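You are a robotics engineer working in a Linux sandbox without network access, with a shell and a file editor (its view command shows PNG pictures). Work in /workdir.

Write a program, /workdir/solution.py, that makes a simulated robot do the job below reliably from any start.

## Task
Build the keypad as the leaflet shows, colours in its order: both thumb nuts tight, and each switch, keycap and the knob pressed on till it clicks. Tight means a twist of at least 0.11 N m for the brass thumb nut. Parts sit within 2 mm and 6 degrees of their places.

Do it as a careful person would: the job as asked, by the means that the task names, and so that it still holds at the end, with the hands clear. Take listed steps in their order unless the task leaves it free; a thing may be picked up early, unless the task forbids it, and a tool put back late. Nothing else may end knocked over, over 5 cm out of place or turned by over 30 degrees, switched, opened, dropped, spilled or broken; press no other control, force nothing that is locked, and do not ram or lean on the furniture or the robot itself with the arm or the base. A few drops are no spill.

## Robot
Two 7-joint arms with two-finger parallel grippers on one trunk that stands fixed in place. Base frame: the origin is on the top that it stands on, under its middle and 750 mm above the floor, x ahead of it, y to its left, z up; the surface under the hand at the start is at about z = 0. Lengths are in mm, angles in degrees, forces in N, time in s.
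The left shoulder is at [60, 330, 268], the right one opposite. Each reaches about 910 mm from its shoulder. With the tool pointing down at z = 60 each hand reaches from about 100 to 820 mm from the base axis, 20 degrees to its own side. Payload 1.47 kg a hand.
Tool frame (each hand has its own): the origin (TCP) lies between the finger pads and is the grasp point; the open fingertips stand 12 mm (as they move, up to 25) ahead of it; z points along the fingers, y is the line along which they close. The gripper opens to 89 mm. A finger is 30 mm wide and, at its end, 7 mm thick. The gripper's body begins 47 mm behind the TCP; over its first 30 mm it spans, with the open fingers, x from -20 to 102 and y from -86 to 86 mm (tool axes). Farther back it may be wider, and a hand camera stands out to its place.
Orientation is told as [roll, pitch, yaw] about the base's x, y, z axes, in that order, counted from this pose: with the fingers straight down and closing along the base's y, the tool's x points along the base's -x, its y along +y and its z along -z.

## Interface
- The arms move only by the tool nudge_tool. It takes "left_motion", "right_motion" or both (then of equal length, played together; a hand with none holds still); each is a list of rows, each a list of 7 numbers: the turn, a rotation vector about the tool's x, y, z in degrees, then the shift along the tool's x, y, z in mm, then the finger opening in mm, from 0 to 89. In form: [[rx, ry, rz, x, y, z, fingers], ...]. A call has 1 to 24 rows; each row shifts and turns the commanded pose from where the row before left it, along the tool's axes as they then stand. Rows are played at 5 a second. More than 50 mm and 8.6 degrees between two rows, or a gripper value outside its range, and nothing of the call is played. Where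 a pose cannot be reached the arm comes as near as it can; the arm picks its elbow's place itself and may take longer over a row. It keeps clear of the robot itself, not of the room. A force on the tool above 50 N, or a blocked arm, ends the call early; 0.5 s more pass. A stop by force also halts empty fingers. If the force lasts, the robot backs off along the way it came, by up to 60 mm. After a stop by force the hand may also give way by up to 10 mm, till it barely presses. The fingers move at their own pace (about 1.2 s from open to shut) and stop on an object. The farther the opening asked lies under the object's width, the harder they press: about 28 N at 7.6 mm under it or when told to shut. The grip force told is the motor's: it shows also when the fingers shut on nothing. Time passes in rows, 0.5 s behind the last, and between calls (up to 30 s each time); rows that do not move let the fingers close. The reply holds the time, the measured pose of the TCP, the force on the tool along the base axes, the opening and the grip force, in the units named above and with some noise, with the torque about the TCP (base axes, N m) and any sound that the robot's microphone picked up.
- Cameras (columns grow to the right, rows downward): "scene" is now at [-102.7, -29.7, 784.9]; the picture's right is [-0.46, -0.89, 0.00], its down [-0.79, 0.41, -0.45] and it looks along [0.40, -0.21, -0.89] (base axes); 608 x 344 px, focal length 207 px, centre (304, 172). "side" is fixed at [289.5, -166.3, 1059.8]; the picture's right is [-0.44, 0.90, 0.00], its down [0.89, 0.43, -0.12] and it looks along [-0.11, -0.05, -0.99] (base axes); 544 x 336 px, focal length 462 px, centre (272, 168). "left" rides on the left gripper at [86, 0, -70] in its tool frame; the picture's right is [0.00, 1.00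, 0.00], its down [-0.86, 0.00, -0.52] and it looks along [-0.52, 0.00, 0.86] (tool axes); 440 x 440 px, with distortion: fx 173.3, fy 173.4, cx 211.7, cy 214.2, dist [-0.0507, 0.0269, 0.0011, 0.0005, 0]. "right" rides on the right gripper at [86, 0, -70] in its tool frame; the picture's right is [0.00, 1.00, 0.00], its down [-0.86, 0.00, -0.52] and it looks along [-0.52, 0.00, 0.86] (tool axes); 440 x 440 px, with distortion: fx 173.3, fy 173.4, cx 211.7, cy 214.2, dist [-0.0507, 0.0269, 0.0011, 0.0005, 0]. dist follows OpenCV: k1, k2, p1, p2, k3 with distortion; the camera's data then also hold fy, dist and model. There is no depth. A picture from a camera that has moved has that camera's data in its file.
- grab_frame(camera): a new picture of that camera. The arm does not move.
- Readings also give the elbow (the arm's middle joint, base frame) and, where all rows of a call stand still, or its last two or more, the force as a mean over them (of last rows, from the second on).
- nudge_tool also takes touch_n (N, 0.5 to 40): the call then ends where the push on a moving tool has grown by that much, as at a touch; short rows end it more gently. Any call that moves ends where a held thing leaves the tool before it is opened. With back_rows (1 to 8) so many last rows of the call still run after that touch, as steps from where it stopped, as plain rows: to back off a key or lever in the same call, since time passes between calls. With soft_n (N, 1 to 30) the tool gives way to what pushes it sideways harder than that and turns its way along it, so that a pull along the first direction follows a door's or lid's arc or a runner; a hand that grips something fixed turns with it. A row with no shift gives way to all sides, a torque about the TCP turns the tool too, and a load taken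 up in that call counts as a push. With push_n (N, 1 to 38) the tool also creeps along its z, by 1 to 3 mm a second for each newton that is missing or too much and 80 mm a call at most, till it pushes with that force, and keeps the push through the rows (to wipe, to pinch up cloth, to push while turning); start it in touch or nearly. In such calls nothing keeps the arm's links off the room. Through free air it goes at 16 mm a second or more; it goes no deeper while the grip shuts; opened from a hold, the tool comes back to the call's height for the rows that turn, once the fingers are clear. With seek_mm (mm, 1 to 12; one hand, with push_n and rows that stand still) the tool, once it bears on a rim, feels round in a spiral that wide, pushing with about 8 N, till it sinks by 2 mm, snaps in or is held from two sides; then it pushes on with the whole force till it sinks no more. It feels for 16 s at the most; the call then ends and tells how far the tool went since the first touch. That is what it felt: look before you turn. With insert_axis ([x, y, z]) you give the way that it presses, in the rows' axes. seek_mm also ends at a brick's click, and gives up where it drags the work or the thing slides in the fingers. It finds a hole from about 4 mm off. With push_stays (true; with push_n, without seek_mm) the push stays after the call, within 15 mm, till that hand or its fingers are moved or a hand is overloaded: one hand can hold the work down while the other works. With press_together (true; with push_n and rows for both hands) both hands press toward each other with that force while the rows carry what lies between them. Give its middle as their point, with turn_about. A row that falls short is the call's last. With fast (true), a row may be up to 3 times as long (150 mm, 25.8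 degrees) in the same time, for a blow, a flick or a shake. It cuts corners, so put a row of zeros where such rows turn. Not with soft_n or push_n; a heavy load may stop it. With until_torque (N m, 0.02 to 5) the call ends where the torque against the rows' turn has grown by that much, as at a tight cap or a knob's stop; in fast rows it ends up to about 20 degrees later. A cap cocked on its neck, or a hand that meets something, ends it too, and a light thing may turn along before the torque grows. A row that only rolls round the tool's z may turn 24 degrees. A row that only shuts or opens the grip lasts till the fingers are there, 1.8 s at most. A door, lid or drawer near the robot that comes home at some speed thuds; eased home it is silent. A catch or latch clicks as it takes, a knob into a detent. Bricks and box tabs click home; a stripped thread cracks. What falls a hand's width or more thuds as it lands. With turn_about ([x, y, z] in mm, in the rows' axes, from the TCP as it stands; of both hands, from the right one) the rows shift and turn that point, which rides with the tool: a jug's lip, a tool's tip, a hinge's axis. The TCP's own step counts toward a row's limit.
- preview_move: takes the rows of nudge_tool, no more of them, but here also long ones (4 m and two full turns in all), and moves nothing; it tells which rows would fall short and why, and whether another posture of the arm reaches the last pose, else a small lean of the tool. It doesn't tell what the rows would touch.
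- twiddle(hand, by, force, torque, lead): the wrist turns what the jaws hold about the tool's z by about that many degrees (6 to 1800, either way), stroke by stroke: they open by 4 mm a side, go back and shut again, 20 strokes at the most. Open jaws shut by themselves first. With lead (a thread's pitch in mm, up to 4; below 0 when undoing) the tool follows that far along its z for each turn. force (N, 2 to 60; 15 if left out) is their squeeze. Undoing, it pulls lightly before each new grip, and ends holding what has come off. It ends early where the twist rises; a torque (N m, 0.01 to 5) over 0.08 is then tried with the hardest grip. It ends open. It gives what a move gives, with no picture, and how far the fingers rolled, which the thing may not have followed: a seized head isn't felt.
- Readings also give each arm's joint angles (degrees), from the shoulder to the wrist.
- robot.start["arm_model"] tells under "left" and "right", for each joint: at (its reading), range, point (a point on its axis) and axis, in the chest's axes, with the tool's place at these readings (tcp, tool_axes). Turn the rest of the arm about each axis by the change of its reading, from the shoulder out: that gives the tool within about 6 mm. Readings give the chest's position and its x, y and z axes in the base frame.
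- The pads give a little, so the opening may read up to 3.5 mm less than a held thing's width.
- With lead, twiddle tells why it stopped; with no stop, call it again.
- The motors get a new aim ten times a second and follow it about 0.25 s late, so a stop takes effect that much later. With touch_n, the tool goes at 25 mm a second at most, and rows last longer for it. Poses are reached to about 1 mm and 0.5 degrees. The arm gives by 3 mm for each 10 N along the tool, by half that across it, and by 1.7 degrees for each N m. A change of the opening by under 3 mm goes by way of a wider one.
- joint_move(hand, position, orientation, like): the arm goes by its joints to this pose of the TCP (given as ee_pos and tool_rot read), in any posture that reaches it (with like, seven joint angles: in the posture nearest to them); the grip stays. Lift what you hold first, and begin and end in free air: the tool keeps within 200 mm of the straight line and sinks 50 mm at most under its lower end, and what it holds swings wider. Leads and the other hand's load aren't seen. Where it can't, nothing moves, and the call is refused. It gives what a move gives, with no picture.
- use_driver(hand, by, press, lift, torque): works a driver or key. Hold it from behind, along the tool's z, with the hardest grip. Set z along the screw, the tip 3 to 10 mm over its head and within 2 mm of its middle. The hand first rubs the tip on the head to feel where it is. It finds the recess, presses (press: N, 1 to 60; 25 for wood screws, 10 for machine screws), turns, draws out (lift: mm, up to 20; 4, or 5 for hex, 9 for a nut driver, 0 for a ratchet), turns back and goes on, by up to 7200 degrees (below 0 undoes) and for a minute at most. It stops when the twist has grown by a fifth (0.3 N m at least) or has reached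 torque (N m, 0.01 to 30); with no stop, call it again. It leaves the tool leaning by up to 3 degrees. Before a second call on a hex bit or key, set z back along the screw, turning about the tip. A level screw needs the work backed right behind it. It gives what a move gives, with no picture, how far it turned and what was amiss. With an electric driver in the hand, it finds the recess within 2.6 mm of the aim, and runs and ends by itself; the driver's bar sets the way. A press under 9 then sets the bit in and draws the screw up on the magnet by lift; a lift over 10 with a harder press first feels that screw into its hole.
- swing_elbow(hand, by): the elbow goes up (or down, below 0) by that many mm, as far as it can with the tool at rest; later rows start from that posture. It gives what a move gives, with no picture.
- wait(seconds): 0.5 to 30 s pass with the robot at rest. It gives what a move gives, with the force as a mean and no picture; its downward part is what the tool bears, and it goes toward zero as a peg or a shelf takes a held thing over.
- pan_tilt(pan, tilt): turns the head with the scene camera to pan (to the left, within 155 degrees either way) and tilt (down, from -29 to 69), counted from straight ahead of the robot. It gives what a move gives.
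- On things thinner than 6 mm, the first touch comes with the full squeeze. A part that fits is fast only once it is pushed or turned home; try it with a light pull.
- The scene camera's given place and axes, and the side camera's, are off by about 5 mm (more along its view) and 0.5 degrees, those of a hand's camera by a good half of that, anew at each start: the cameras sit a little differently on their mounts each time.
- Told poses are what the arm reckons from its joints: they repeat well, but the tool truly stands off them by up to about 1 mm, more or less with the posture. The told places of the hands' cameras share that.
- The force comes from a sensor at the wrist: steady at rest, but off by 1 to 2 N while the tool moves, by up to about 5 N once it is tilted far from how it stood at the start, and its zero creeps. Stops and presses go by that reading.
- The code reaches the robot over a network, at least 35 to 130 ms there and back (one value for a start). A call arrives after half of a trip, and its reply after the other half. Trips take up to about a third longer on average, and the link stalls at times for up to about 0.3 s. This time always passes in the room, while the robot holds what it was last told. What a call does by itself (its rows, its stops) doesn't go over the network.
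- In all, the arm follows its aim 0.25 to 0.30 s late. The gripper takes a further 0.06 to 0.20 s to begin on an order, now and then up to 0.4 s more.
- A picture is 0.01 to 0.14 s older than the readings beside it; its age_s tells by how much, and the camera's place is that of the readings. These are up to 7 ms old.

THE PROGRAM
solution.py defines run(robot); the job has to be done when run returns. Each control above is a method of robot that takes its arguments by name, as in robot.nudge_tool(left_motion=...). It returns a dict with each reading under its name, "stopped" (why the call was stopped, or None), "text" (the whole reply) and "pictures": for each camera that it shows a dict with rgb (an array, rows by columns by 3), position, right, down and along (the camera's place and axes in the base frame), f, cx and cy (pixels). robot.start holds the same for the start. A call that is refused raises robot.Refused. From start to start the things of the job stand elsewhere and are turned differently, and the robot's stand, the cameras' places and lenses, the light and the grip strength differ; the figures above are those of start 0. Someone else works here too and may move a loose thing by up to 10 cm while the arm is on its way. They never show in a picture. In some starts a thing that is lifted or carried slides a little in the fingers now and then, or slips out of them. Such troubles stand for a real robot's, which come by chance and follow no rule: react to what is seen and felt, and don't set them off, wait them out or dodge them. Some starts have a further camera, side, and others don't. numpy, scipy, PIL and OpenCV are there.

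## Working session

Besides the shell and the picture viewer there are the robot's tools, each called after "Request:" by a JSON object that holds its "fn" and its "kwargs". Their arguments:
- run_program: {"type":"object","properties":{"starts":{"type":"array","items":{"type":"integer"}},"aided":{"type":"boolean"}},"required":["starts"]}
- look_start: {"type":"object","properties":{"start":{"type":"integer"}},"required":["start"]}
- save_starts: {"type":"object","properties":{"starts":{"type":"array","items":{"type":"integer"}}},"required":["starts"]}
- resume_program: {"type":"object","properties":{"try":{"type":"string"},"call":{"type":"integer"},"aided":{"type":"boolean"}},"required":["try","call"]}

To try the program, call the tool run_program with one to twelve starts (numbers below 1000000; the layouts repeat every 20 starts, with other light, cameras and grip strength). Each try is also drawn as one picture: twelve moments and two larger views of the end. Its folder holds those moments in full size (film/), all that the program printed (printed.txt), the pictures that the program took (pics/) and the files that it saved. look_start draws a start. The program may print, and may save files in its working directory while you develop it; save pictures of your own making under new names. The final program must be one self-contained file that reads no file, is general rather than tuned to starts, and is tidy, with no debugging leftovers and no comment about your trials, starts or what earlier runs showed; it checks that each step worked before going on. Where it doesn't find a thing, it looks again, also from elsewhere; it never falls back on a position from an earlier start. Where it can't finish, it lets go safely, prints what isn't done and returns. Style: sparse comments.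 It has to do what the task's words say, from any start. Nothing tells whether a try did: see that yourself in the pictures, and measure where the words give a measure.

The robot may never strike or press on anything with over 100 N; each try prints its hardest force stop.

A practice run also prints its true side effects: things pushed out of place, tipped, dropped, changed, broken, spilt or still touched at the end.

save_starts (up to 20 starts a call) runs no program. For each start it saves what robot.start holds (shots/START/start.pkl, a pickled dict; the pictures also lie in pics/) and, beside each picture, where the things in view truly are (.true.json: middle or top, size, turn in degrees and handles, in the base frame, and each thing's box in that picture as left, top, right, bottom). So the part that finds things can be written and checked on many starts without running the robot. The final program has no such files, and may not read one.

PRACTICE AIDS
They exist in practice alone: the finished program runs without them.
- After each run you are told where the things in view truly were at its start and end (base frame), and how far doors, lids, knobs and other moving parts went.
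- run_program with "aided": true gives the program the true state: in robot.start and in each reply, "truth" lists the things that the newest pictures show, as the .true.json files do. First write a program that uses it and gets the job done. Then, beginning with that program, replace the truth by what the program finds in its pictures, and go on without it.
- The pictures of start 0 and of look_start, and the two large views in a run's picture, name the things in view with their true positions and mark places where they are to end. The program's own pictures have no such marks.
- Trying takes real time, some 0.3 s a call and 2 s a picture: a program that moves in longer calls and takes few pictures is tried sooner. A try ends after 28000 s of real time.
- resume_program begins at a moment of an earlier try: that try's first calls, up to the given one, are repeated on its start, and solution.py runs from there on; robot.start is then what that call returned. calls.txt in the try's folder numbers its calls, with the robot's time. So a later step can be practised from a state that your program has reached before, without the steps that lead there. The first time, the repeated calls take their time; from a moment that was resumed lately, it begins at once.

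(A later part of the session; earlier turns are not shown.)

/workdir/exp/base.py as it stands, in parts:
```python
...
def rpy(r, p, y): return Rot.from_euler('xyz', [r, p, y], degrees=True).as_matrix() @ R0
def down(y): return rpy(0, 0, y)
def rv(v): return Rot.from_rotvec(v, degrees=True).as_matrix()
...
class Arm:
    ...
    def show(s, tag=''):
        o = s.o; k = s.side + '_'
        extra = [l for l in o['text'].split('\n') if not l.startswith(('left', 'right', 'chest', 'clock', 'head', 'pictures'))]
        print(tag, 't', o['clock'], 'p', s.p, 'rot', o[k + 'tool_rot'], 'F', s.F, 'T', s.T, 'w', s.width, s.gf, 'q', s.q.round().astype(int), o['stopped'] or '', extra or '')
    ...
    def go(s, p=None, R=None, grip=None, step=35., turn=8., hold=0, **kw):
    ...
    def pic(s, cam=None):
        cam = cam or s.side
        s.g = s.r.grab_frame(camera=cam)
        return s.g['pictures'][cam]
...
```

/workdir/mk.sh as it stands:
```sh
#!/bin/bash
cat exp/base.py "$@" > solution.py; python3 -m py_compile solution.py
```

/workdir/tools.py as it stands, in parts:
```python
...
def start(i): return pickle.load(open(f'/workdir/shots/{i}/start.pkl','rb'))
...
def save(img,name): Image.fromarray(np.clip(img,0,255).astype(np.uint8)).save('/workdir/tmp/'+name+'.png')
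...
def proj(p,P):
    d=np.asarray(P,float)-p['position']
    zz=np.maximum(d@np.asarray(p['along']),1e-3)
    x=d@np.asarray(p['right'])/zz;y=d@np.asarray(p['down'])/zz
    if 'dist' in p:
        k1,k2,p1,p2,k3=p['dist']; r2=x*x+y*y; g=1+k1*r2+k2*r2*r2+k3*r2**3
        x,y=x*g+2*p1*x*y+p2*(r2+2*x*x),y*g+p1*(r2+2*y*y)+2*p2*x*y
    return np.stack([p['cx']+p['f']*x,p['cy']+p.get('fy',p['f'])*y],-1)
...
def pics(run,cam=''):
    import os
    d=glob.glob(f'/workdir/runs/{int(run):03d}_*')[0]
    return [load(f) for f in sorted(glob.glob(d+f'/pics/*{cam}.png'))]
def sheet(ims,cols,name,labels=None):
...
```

View /workdir/tmp/a.png

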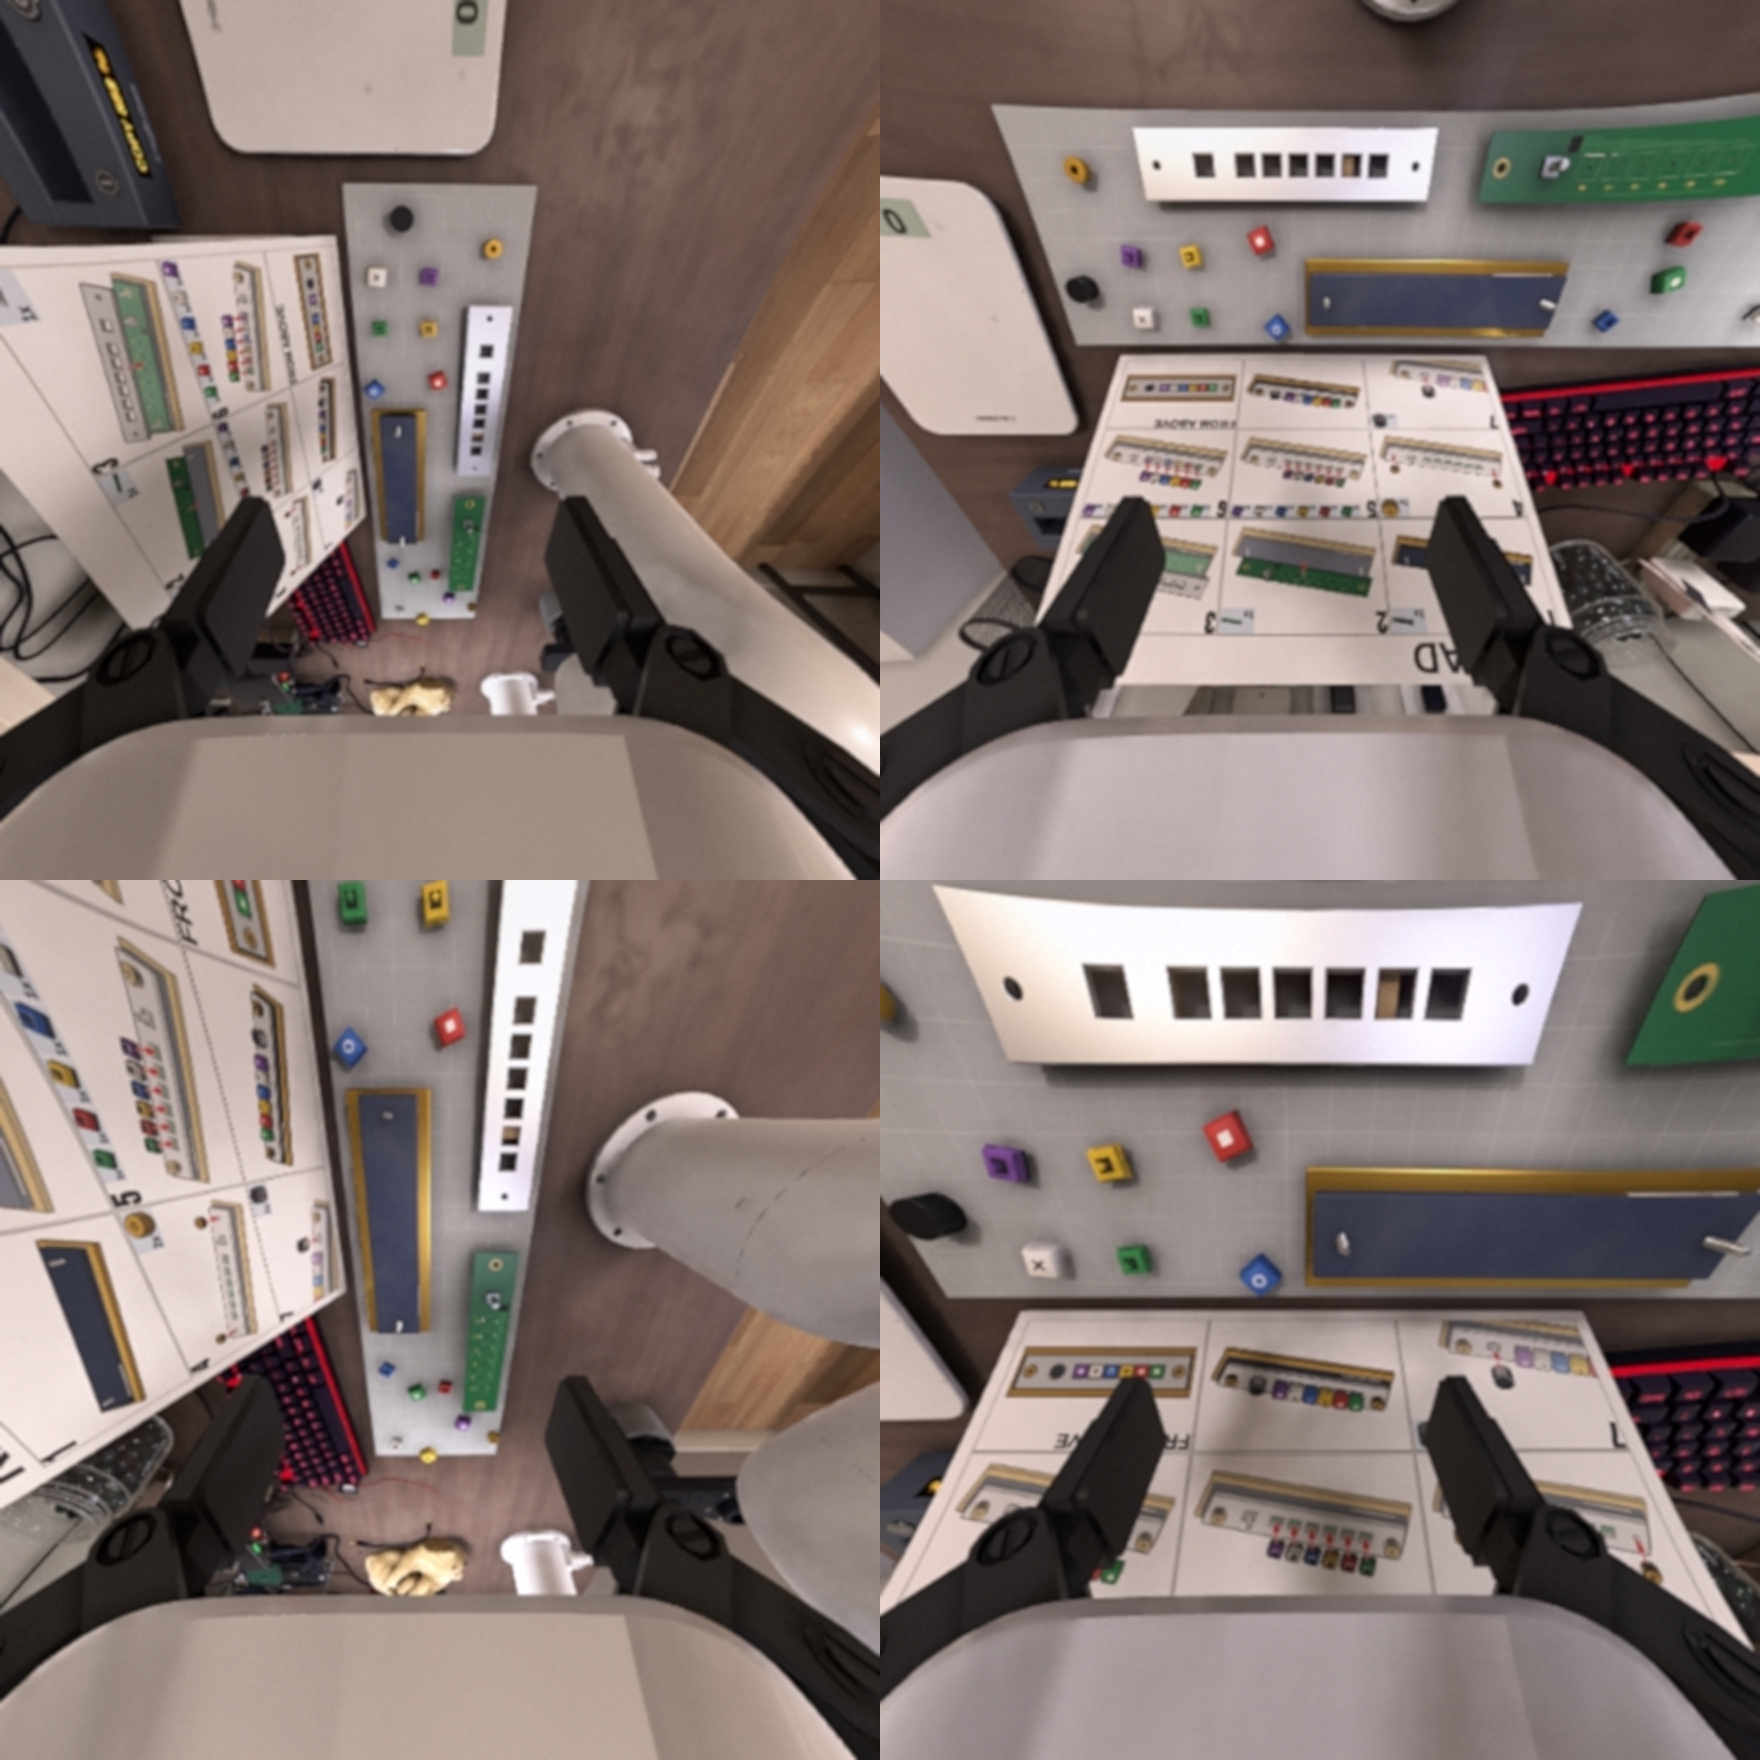

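```bash
cd /workdir; cat >> tools.py <<'E'
def ray(p,u,v):
    K=np.array([[p['f'],0,p['cx']],[0,p.get('fy',p['f']),p['cy']],[0,0,1.]])
    x,y=cv2.undistortPoints(np.array([[[u,v]]],float),K,np.array(p.get('dist',np.zeros(5)),float))[0,0]
    d=x*p['right']+y*p['down']+p['along']; return d/np.linalg.norm(d)
def tri(obs):
    A=np.zeros((3,3));b=np.zeros(3)
    for p,u,v in obs:
        d=ray(p,u,v);m=np.eye(3)-np.outer(d,d);A+=m;b+=m@p['position']
    return np.linalg.solve(A,b)
def onz(p,u,v,z):
    d=ray(p,u,v); return p['position']+d*(z-p['position'][2])/d[2]
def plane(p,o,eu,ev,w,h,k):
    a=np.arange(0,w,1/k);b=np.arange(0,h,1/k)
    P=np.array(o)+a[None,:,None]*np.array(eu)+b[:,None,None]*np.array(ev)
    uv=proj(p,P)
    return cv2.remap(p['rgb'],uv[...,0].astype(np.float32),uv[...,1].astype(np.float32),cv2.INTER_CUBIC)
np.set_printoptions(precision=2,suppress=True,linewidth=170)
E
python3 -c "
from tools import *
P={p['name'][:3]:p for p in pics(4,'right')}
off={'003':(0,0),'036':(880,0),'006':(0,880),'034':(880,880)}
def T(n,**k): print(n,tri([(P[a[1:]],(u-off[a[1:]][0]-.5)/2,(v-off[a[1:]][1]-.5)/2) for a,(u,v) in k.items()]))
T('leaf br',a003=(336,237),a036=(1120,355),a034=(1021,1312))
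T('leaf bl',a003=(363,516),a036=(1486,356),a034=(1583,1312),a006=(345,1292))
T('grid mid',a036=(1243,429),a034=(1194,1453))
T('grid mid2',a036=(1372,429),a034=(1421,1453))
T('mat',a003=(343,184),a036=(1078,346),a034=(947,1297))
T('mat',a003=(537,186),a036=(992,105))
T('case',a003=(427,409),a036=(1305,261),a034=(1307,1167),a006=(431,1089))
T('case',a003=(372,409),a036=(1306,336),a034=(1305,1285),a006=(345,1089))
T('case top',a034=(1315,1191),a006=(416,1095))
T('case top',a034=(1315,1278),a006=(359,1095))
T('stud',a036=(1327,303),a034=(1344,1248),a006=(388,1115))
T('knob',a036=(1079,290),a003=(401,216))
s=start(0)['pictures']
print(tri([(s['side'],200,306),(s['scene'],410/7+220,288/7+55)]))
print(tri([(s['side'],686/4+70,657/4+70),(s['scene'],540/7+220,702/7+55)]))
"
```

```text
leaf br [ 343.33 -577.12   13.68]
leaf bl [ 351.1  -215.88    0.15]
grid mid [ 383.45 -455.08   80.78]
grid mid2 [ 383.   -343.26   81.03]
mat [ 333.22 -617.01   13.15]
mat [ 167.01 -615.3    15.28]
case [ 261.03 -398.66   13.47]
case [ 325.73 -398.68   12.29]
case top [ 274.75 -393.6   -10.08]
case top [ 317.4  -393.67   14.77]
stud [ 293.73 -381.     27.41]
knob [ 283.32 -592.24   25.73]
[ 475.09 -219.77  224.06]
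[ 342.19 -221.51   -4.99]
```

```bash
cd /workdir; cat > exp/e2.py <<'E'
def run(robot):
    a = Arm(robot, 'right'); b = Arm(robot, 'left')
    a.go([200, -600, 320], down(0))
    a.go([300, -520, 280], rpy(0,-20,0), grip=89); a.show()
    for y, s in ((-520, 210), (-400, 210), (-280, 210), (-280, 140), (-400, 140), (-520, 140), (-520, 80), (-400, 80), (-280, 80)):
        P = np.array([345 + .5 * s, y, .866 * s]) + 35 * np.array([-.866, 0, .5]) + 45 * np.array([.5, 0, .866])
        a.go(P, rpy(0,-35,0)); a.show(); a.pic()
    a.go([300, -300, 250], down(0))
    a.go([300, -300, 250], down(-90) , grip=0); a.show()
    a.go([300, -250, 250], down(-90)); a.show()
    b.go([400, 100, 300], down(0)); b.go([330, 100, 200], down(-90)); b.show()
    for c, yaw, z in (((242, -92), 170, 10), ((262, 36), 127, 7), ((175, 0), -90, 7.5)):
        yaw = (yaw + 135) % 90 - 135
        b.go([*c, 100], down(yaw), grip=32); b.go([*c, z + 25], step=15); b.show('down'); b.pic()
        b.go(grip=0); b.show('shut'); b.pic(); pg, Rg = b.p.copy(), b.R.copy()
        b.go([*c, 120]); b.show('up'); b.pic(); print(b.g['truth'])
        b.go([300, 0, 250], down(-90))
        Rh = rv([-90, 0, 0]) @ down(-90)
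        for k, Rr in enumerate((Rh, rv([-40, 0, 0]) @ Rh)):
            b.go([300, -100, 240], Rr); b.show('show')
            b.go(np.array([300, -172, 275]) - 22 * Rr[:, 2], Rr); b.show('show'); a.pic()
            b.go([300, -100, 240], Rr)
        Rr = Rh @ rv([0, 0, 180]) if False else Rh
        b.go([300, -50, 240], Rr)
        b.go([300, 0, 250], down(-90))
        b.go([*c, 100], Rg); b.go(pg + [0, 0, .5], Rg, step=15); b.go(grip=32); b.go([*c, 100], Rg); b.show('back')
E
./mk.sh exp/e2.py
```

```text
(no output)
```

Request:
{"fn": "run_program", "kwargs": {"starts": [0], "aided": true}}

```text
start 0: the program ran to its end; ended at 107 s after 91 calls; force stops 0; side effects: plush toy was pushed out of place; picture: runs/005_start0/film.png
truly, at the start (base frame, mm): circuit board middle [199.0, -160.0, 26.0], turned -90.0 degrees; switch plate middle [199.0, -410.0, 19.0], turned -90.0 degrees; brass thumb nut middle [175.0, 0.0, 12.0], turned -63.0 degrees; brass thumb nut middle [201.0, -565.0, 12.0], turned -90.0 degrees; green key switch middle [309.0, -490.0, 14.0], turned -86.0 degrees; green keycap middle [276.0, -83.0, 12.0], turned 24.0 degrees; red key switch middle [242.0, -92.0, 14.0], turned 170.0 degrees; red keycap middle [248.0, -432.0, 12.0], turned 23.0 degrees; yellow key switch middle [259.0, -490.0, 14.0], turned -81.0 degrees; yellow keycap middle [262.0, 36.0, 12.0], turned 127.0 degrees; blue key switch middle [310.0, -120.0, 14.0], turned 56.0 degrees; blue keycap middle [319.0, -421.0, 12.0], turned 42.0 degrees; white key switch middle [306.0, 12.0, 14.0], turned -25.0 degrees; white keycap middle [309.0, -540.0, 12.0], turned -96.0 degrees; purple key switch middle [259.0, -540.0, 14.0], turned -100.0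 degrees; purple keycap middle [217.0, -28.0, 12.0], turned -18.0 degrees
truly, at the end (base frame, mm): circuit board middle [225.0, -160.0, 24.0], turned -80.0 degrees; switch plate middle [199.0, -410.0, 19.0], turned -90.0 degrees; brass thumb nut middle [175.0, 0.0, 12.0], turned -64.0 degrees; brass thumb nut middle [201.0, -565.0, 12.0], turned -90.0 degrees; green key switch middle [309.0, -490.0, 14.0], turned -86.0 degrees; green keycap middle [277.0, -83.0, 12.0], turned 23.0 degrees; red key switch middle [248.0, -89.0, 14.0], turned -176.0 degrees; red keycap middle [248.0, -432.0, 12.0], turned 23.0 degrees; yellow key switch middle [259.0, -490.0, 14.0], turned -81.0 degrees; yellow keycap middle [263.0, 36.0, 12.0], turned 127.0 degrees; blue key switch middle [310.0, -120.0, 14.0], turned 56.0 degrees; blue keycap middle [319.0, -421.0, 12.0], turned 42.0 degrees; white key switch middle [306.0, 12.0, 14.0], turned -25.0 degrees; white keycap middle [309.0, -540.0, 12.0], turned -96.0 degrees; purple key switch middle [259.0, -540.0, 14.0], turned -100.0 degrees; purple keycap middle [217.0, -28.0, 12.0], turned -18.0 degrees
witch', 'centre': [248.0, -89.0, 14.0], 'size': [16.0, 16.0, 15.0], 'yaw': -176.0, 'tilt': 0, 'foot_top_z': [6.0, 21.0]}, {'name': 'red keycap', 'centre': [248.0, -432.0, 12.0], 'size': [18.0, 18.0, 12.0], 'yaw': 23.0, 'tilt': 0, 'foot_top_z': [6.0, 18.0]}, {'name': 'yellow key switch', 'centre': [259.0, -490.0, 14.0], 'size': [16.0, 16.0, 15.0], 'yaw': -81.0, 'tilt': 0, 'foot_top_z': [6.0, 21.0]}, {'name': 'yellow keycap', 'centre': [263.0, 36.0, 12.0], 'size': [18.0, 18.0, 12.0], 'yaw': 127.0, 'tilt': 0, 'foot_top_z': [6.0, 18.0]}, {'name': 'blue key switch', 'centre': [310.0, -120.0, 14.0], 'size': [16.0, 16.0, 15.0], 'yaw':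 56.0, 'tilt': 0, 'foot_top_z': [6.0, 21.0]}, {'name': 'blue keycap', 'centre': [319.0, -421.0, 12.0], 'size': [18.0, 18.0, 12.0], 'yaw': 42.0, 'tilt': 0, 'foot_top_z': [6.0, 18.0]}, {'name': 'white key switch', 'centre': [306.0, 12.0, 14.0], 'size': [16.0, 16.0, 15.0], 'yaw': -25.0, 'tilt': 0, 'foot_top_z': [6.0, 21.0]}, {'name': 'white keycap', 'centre': [309.0, -540.0, 12.0], 'size': [18.0, 18.0, 12.0], 'yaw': -96.0, 'tilt': 0, 'foot_top_z': [6.0, 18.0]}, {'name': 'purple key switch', 'centre': [259.0, -540.0, 14.0], 'size': [16.0, 16.0, 15.0], 'yaw': -100.0, 'tilt': 0, 'foot_top_z': [6.0, 21.0]}, {'name': 'purple keycap', 'centre': [217.0, -28.0, 12.0], 'size': [18.0, 18.0, 12.0], 'yaw': -18.0, 'tilt': 0, 'foot_top_z': [6.0, 18.0]}]
show t 91.7 p [300.5 -99.7 240.1] rot [-128.0, -90.0, 38.0] F [1.9 3.5 3.5] T [ 0.55 -0.02 -0.29] w 15.8 27.9 q [  59   33  -23  142  -49  -95 -167]  ['hardest press of base, trunk or arm so far: 81 N', 'stops so far: 4']
show t 92.7 p [ 298.9 -150.9  276.1] rot [157.0, -89.9, 112.9] F [2.2 3.1 3.7] T [ 0.59 -0.02 -0.35] w 15.8 27.9 q [  61   28  -20  136  -46  -85 -161]  ['hardest press of base, trunk or arm so far: 81 N', 'stops so far: 4']
show t 94.9 p [ 300.8 -100.5  241.1] rot [179.8, -84.2, 90.2] F [2.4 3.4 4.2] T [ 0.7  -0.06 -0.36] w 15.8 27.6 q [  41   35   -3  141  -51  -95 -176]  ['hardest press of base, trunk or arm so far: 81 N', 'stops so far: 4']
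show t 95.7 p [ 302.3 -102.3  241.6] rot [-177.8, -83.8, 87.3] F [2.3 3.2 4.1] T [ 0.69 -0.07 -0.34] w 15.8 28.1 q [  41   36   -3  140  -51  -95 -175]  ['hardest press of base, trunk or arm so far: 81 N', 'stops so far: 4']
back t 106.5 p [175.2  -0.8 101.1] rot [-0.2, 0.0, -90.1] F [ 0.  -0.2 -0.4] T [ 0.03 -0.01  0.  ] w 32.0 0.1 q [  95   18  -29  120 -168  -46  -32]  ['hardest press of base, trunk or arm so far: 81 N', 'stops so far: 4']
```

```bash
cd /workdir; grep -v "^\[{" runs/005_start0/printed.txt | cut -c1-330; python3 -c "
from tools import *
P=pics(5)[4:]
sheet([p['rgb'] for p in P[9:]],4,'a',[p['name'] for p in P[9:]])
ev=np.array([-.506,0,-.863]); o=np.array([345+.506*262,-210,3+.863*262])
acc=0;W=0
for p in P[:9]:
    im=plane(p,o,[0,-1,0],ev,375,270,4).astype(float)
    m=np.zeros((440,440,3),np.float32); m[5:240,5:435]=1; m=cv2.GaussianBlur(m,(0,0),3)
    w=plane(dict(p,rgb=m),o,[0,-1,0],ev,375,270,4)[...,:1].clip(0)
    a=np.arange(0,375,.25);b=np.arange(0,270,.25)
    X=o+a[None,:,None]*np.array([0,-1,0])+b[:,None,None]*ev
    w=(w/np.linalg.norm(X-p['position'],axis=-1,keepdims=True)*100)**60
    acc=acc+im*w;W=W+w
save(acc/(W+1e-300),'b')
"
```

```text
 t 3.3 p [ 299.7 -520.3  280.5] rot [0.0, -19.9, -0.1] F [ 1.3 -0.8  0.1] T [0.12 0.19 0.03] w 88.9 0.1 q [-67 -48  14 150  29  68 115]  
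 t 4.9 p [ 442.5 -519.2  238.7] rot [0.1, -34.9, 0.2] F [ 0.7 -1.9 -0.5] T [0.23 0.06 0.16] w 88.9 0.1 q [-58 -28  25 149  54  37 109]  
 t 6.4 p [ 442.1 -400.3  238.3] rot [-0.2, -35.2, 0.1] F [ 1.3 -2.  -0.2] T [0.23 0.15 0.16] w 88.9 0.1 q [-47 -44  35 158  58  37 126]  
 t 7.9 p [ 443.3 -279.8  238.9] rot [-0.1, -35.2, -0.1] F [ 1.2 -2.1 -0.1] T [0.25 0.13 0.19] w 88.9 0.0 q [-39 -56  50 158  61  39 147]  
 t 9.5 p [ 407.1 -280.1  177.9] rot [0.2, -35.1, -0.1] F [ 1.3 -2.  -0.2] T [0.24 0.13 0.18] w 88.9 0.0 q [-27 -53  52 169  69  28 146]  
 t 11.1 p [ 406.6 -400.6  176.6] rot [0.2, -35.0, -0.1] F [ 1.3 -1.7  0.1] T [0.21 0.16 0.15] w 88.9 0.1 q [-38 -42  32 168  68  27 117]  
 t 13.5 p [ 407.7 -518.7  178.2] rot [-0.2, -34.8, 0.3] F [ 1.4 -1.8 -0.2] T [0.23 0.15 0.15] w 88.9 0.0 q [-48 -25  17 158  61  28  98]  
 t 15.4 p [ 377.3 -520.6  126.9] rot [0.3, -34.9, -0.5] F [ 1.5 -2.  -0.5] T [0.24 0.13 0.18] w 88.9 0.0 q [-45 -20  12 162  75  23  81]  
 t 17.2 p [ 376.2 -399.7  124.4] rot [0.1, -34.9, -0.1] F [ 1.5 -1.9 -0.4] T [0.23 0.14 0.17] w 88.9 0.0 q [-25 -34  26 174  85  13 101]  
 t 18.5 p [ 377.4 -379.9  124.8] rot [0.1, -34.9, 0.0] F [ 1.4 -1.9 -0.4] T [0.23 0.13 0.15] w 88.9 0.0 q [ -8 -32  15 176  78   4 111]  
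 t 20.8 p [ 376.9 -379.7  124.7] rot [-0.4, -35.1, 0.3] F [ 1.4 -2.  -0.3] T [0.24 0.14 0.18] w 0.0 1.1 q [ -7 -32  15 176  79   3 110]  
 t 21.6 p [ 377.  -379.7  124.8] rot [-0.4, -35.1, 0.3] F [ 1.5 -1.9 -0.4] T [0.24 0.15 0.16] w 0.0 22.9 q [ -7 -32  15 176  79   3 110]  
 t 26.2 p [330.2  99.9 200. ] rot [0.1, 0.0, -90.0] F [ 0.   0.  -0.1] T [0.01 0.   0.  ] w 88.9 0.1 q [ 134  -83  -61  135  -64  104 -175]  
down t 29.9 p [241.7 -92.6  35.2] rot [-0.2, 0.1, -100.0] F [0.6 0.1 0. ] T [0.01 0.   0.  ] w 31.7 0.1 q [ 172  -82  -91  124  -84   84 -164]  
shut t 31.4 p [241.4 -92.8  36.4] rot [-0.2, 0.0, -100.0] F [ 0.  -0.5  2.3] T [ 0.02 -0.01  0.  ] w 13.7 27.9 q [ 172  -82  -91  124  -84   85 -164]  
up t 32.7 p [242.2 -91.5 118.9] rot [-0.2, 0.1, -100.0] F [ 0.2 -0.2 -0.1] T [0.02 0.03 0.  ] w 13.7 28.0 q [ 172  -77  -81  122  -74   91 -166]  
show t 38.4 p [300.8 -94.8 240.7] rot [5.8, -84.8, -95.9] F [2.1 2.8 3.9] T [ 0.55  0.01 -0.32] w 13.7 28.1 q [ 131 -107 -101  143 -129   13 -161] stopped in row 12 (left hand): the arm was blocked (forearm on something outside); the commanded pose is now the measured one ['the left forearm leant on something, up to 52 N', 'hard
show t 39.4 p [ 300.8 -150.1  274.4] rot [-41.5, -89.8, -48.2] F [2.3 3.  3.9] T [ 0.59 -0.02 -0.35] w 13.7 27.5 q [ 145 -110  -93  134 -142   14 -146]  ['hardest press of base, trunk or arm so far: 44 N', 'stops so far: 1']
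show t 42.3 p [ 299.5 -101.1  251.8] rot [161.8, -86.3, 107.8] F [2.1 3.2 4.4] T [ 0.69 -0.04 -0.32] w 13.7 28.5 q [ 135 -108 -101  137 -148    4 -144] stopped in row 2 (left hand): the arm was blocked (forearm on something outside); the commanded pose is now the measured one ['the left forearm leant on something, up to 87 N', '
show t 43.2 p [ 301.  -104.3  252.9] rot [161.4, -84.8, 108.2] F [2.1 3.4 4. ] T [ 0.65 -0.05 -0.31] w 13.7 28.9 q [ 136 -110 -101  136 -149    3 -144] stopped in row 2 (left hand): the arm was blocked (forearm on something outside); the commanded pose is now the measured one ['the left forearm leant on something, up to 66 N', '
back t 54.9 p [241.5 -91.9  99.4] rot [0.1, 0.2, -99.9] F [ 0.3 -0.1  0. ] T [ 0.01  0.02 -0.01] w 31.7 0.0 q [  98   44  -50   93 -143  -61  -62]  ['hardest press of base, trunk or arm so far: 81 N', 'stops so far: 4']
down t 58.4 p [263.4  35.8  32.4] rot [-0.3, 0.2, -53.2] F [-0.1  0.1  0. ] T [-0.02 -0.03  0.  ] w 31.7 0.1 q [  99   37  -58  124 -133  -45  -44]  ['hardest press of base, trunk or arm so far: 81 N', 'stops so far: 4']
shut t 59.9 p [263.5  35.8  32.6] rot [-0.2, 0.0, -53.0] F [0.  0.3 0.6] T [-0.02  0.01  0.  ] w 17.6 28.0 q [  99   37  -58  124 -133  -45  -43]  ['hardest press of base, trunk or arm so far: 81 N', 'stops so far: 4']
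up t 61.2 p [261.3  36.2 119.5] rot [-0.2, 0.0, -53.0] F [-0.1  0.1 -0.2] T [-0.01 -0.04  0.01] w 17.6 27.7 q [ 110   30  -70  120 -145  -55  -33]  ['hardest press of base, trunk or arm so far: 81 N', 'stops so far: 4']
show t 65.9 p [ 299.5 -100.5  239.5] rot [-45.1, -89.8, -45.0] F [2.4 3.3 4.1] T [ 0.62 -0.02 -0.36] w 17.6 28.0 q [  60   33  -24  142  -49  -95 -166]  ['hardest press of base, trunk or arm so far: 81 N', 'stops so far: 4']
show t 66.9 p [ 299.8 -150.2  275.1] rot [121.2, -90.0, 148.7] F [1.9 2.8 3.9] T [ 0.59 -0.01 -0.29] w 17.6 28.4 q [  62   28  -22  136  -46  -86 -161]  ['hardest press of base, trunk or arm so far: 81 N', 'stops so far: 4']
show t 69.0 p [ 301.2 -100.9  241.2] rot [-178.7, -84.3, 88.6] F [2.2 3.6 4.2] T [ 0.68 -0.06 -0.33] w 17.6 27.8 q [  42   35   -3  141  -51  -95 -175]  ['hardest press of base, trunk or arm so far: 81 N', 'stops so far: 4']
show t 69.9 p [ 301.7 -102.4  243. ] rot [-176.7, -83.9, 86.6] F [2.5 3.6 3.9] T [ 0.64 -0.06 -0.38] w 17.6 27.6 q [  42   35   -3  140  -51  -95 -175]  ['hardest press of base, trunk or arm so far: 81 N', 'stops so far: 4']
back t 80.7 p [262.   36.2 100.6] rot [-0.3, -0.2, -52.8] F [ 0.2 -0.3 -0.4] T [0.05 0.02 0.  ] w 32.0 0.1 q [  79   18  -29  119 -167  -46  -10]  ['hardest press of base, trunk or arm so far: 81 N', 'stops so far: 4']
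down t 83.9 p [175.6   0.2  31.8] rot [-0.1, 0.2, -90.3] F [ 0.1  0.  -0.3] T [0.01 0.01 0.01] w 32.0 0.1 q [  91   26  -27  122 -161  -36  -39]  ['hardest press of base, trunk or arm so far: 81 N', 'stops so far: 4']
shut t 85.5 p [175.4  -0.1  31.8] rot [-0.1, 0.2, -90.3] F [ 0.2 -0.1 -0.3] T [0.04 0.01 0.01] w 15.8 27.7 q [  91   26  -26  122 -161  -36  -39]  ['hardest press of base, trunk or arm so far: 81 N', 'stops so far: 4']
up t 86.8 p [175.5   0.6 120.5] rot [-0.1, 0.1, -90.3] F [ 0.4 -0.3 -0.2] T [0.05 0.06 0.  ] w 15.8 27.6 q [  97   16  -31  119 -169  -48  -31]  ['hardest press of base, trunk or arm so far: 81 N', 'stops so far: 4']
show t 91.7 p [300.5 -99.7 240.1] rot [-128.0, -90.0, 38.0] F [1.9 3.5 3.5] T [ 0.55 -0.02 -0.29] w 15.8 27.9 q [  59   33  -23  142  -49  -95 -167]  ['hardest press of base, trunk or arm so far: 81 N', 'stops so far: 4']
show t 92.7 p [ 298.9 -150.9  276.1] rot [157.0, -89.9, 112.9] F [2.2 3.1 3.7] T [ 0.59 -0.02 -0.35] w 15.8 27.9 q [  61   28  -20  136  -46  -85 -161]  ['hardest press of base, trunk or arm so far: 81 N', 'stops so far: 4']
show t 94.9 p [ 300.8 -100.5  241.1] rot [179.8, -84.2, 90.2] F [2.4 3.4 4.2] T [ 0.7  -0.06 -0.36] w 15.8 27.6 q [  41   35   -3  141  -51  -95 -176]  ['hardest press of base, trunk or arm so far: 81 N', 'stops so far: 4']
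show t 95.7 p [ 302.3 -102.3  241.6] rot [-177.8, -83.8, 87.3] F [2.3 3.2 4.1] T [ 0.69 -0.07 -0.34] w 15.8 28.1 q [  41   36   -3  140  -51  -95 -175]  ['hardest press of base, trunk or arm so far: 81 N', 'stops so far: 4']
back t 106.5 p [175.2  -0.8 101.1] rot [-0.2, 0.0, -90.1] F [ 0.  -0.2 -0.4] T [ 0.03 -0.01  0.  ] w 32.0 0.1 q [  95   18  -29  120 -168  -46  -32]  ['hardest press of base, trunk or arm so far: 81 N', 'stops so far: 4']
```

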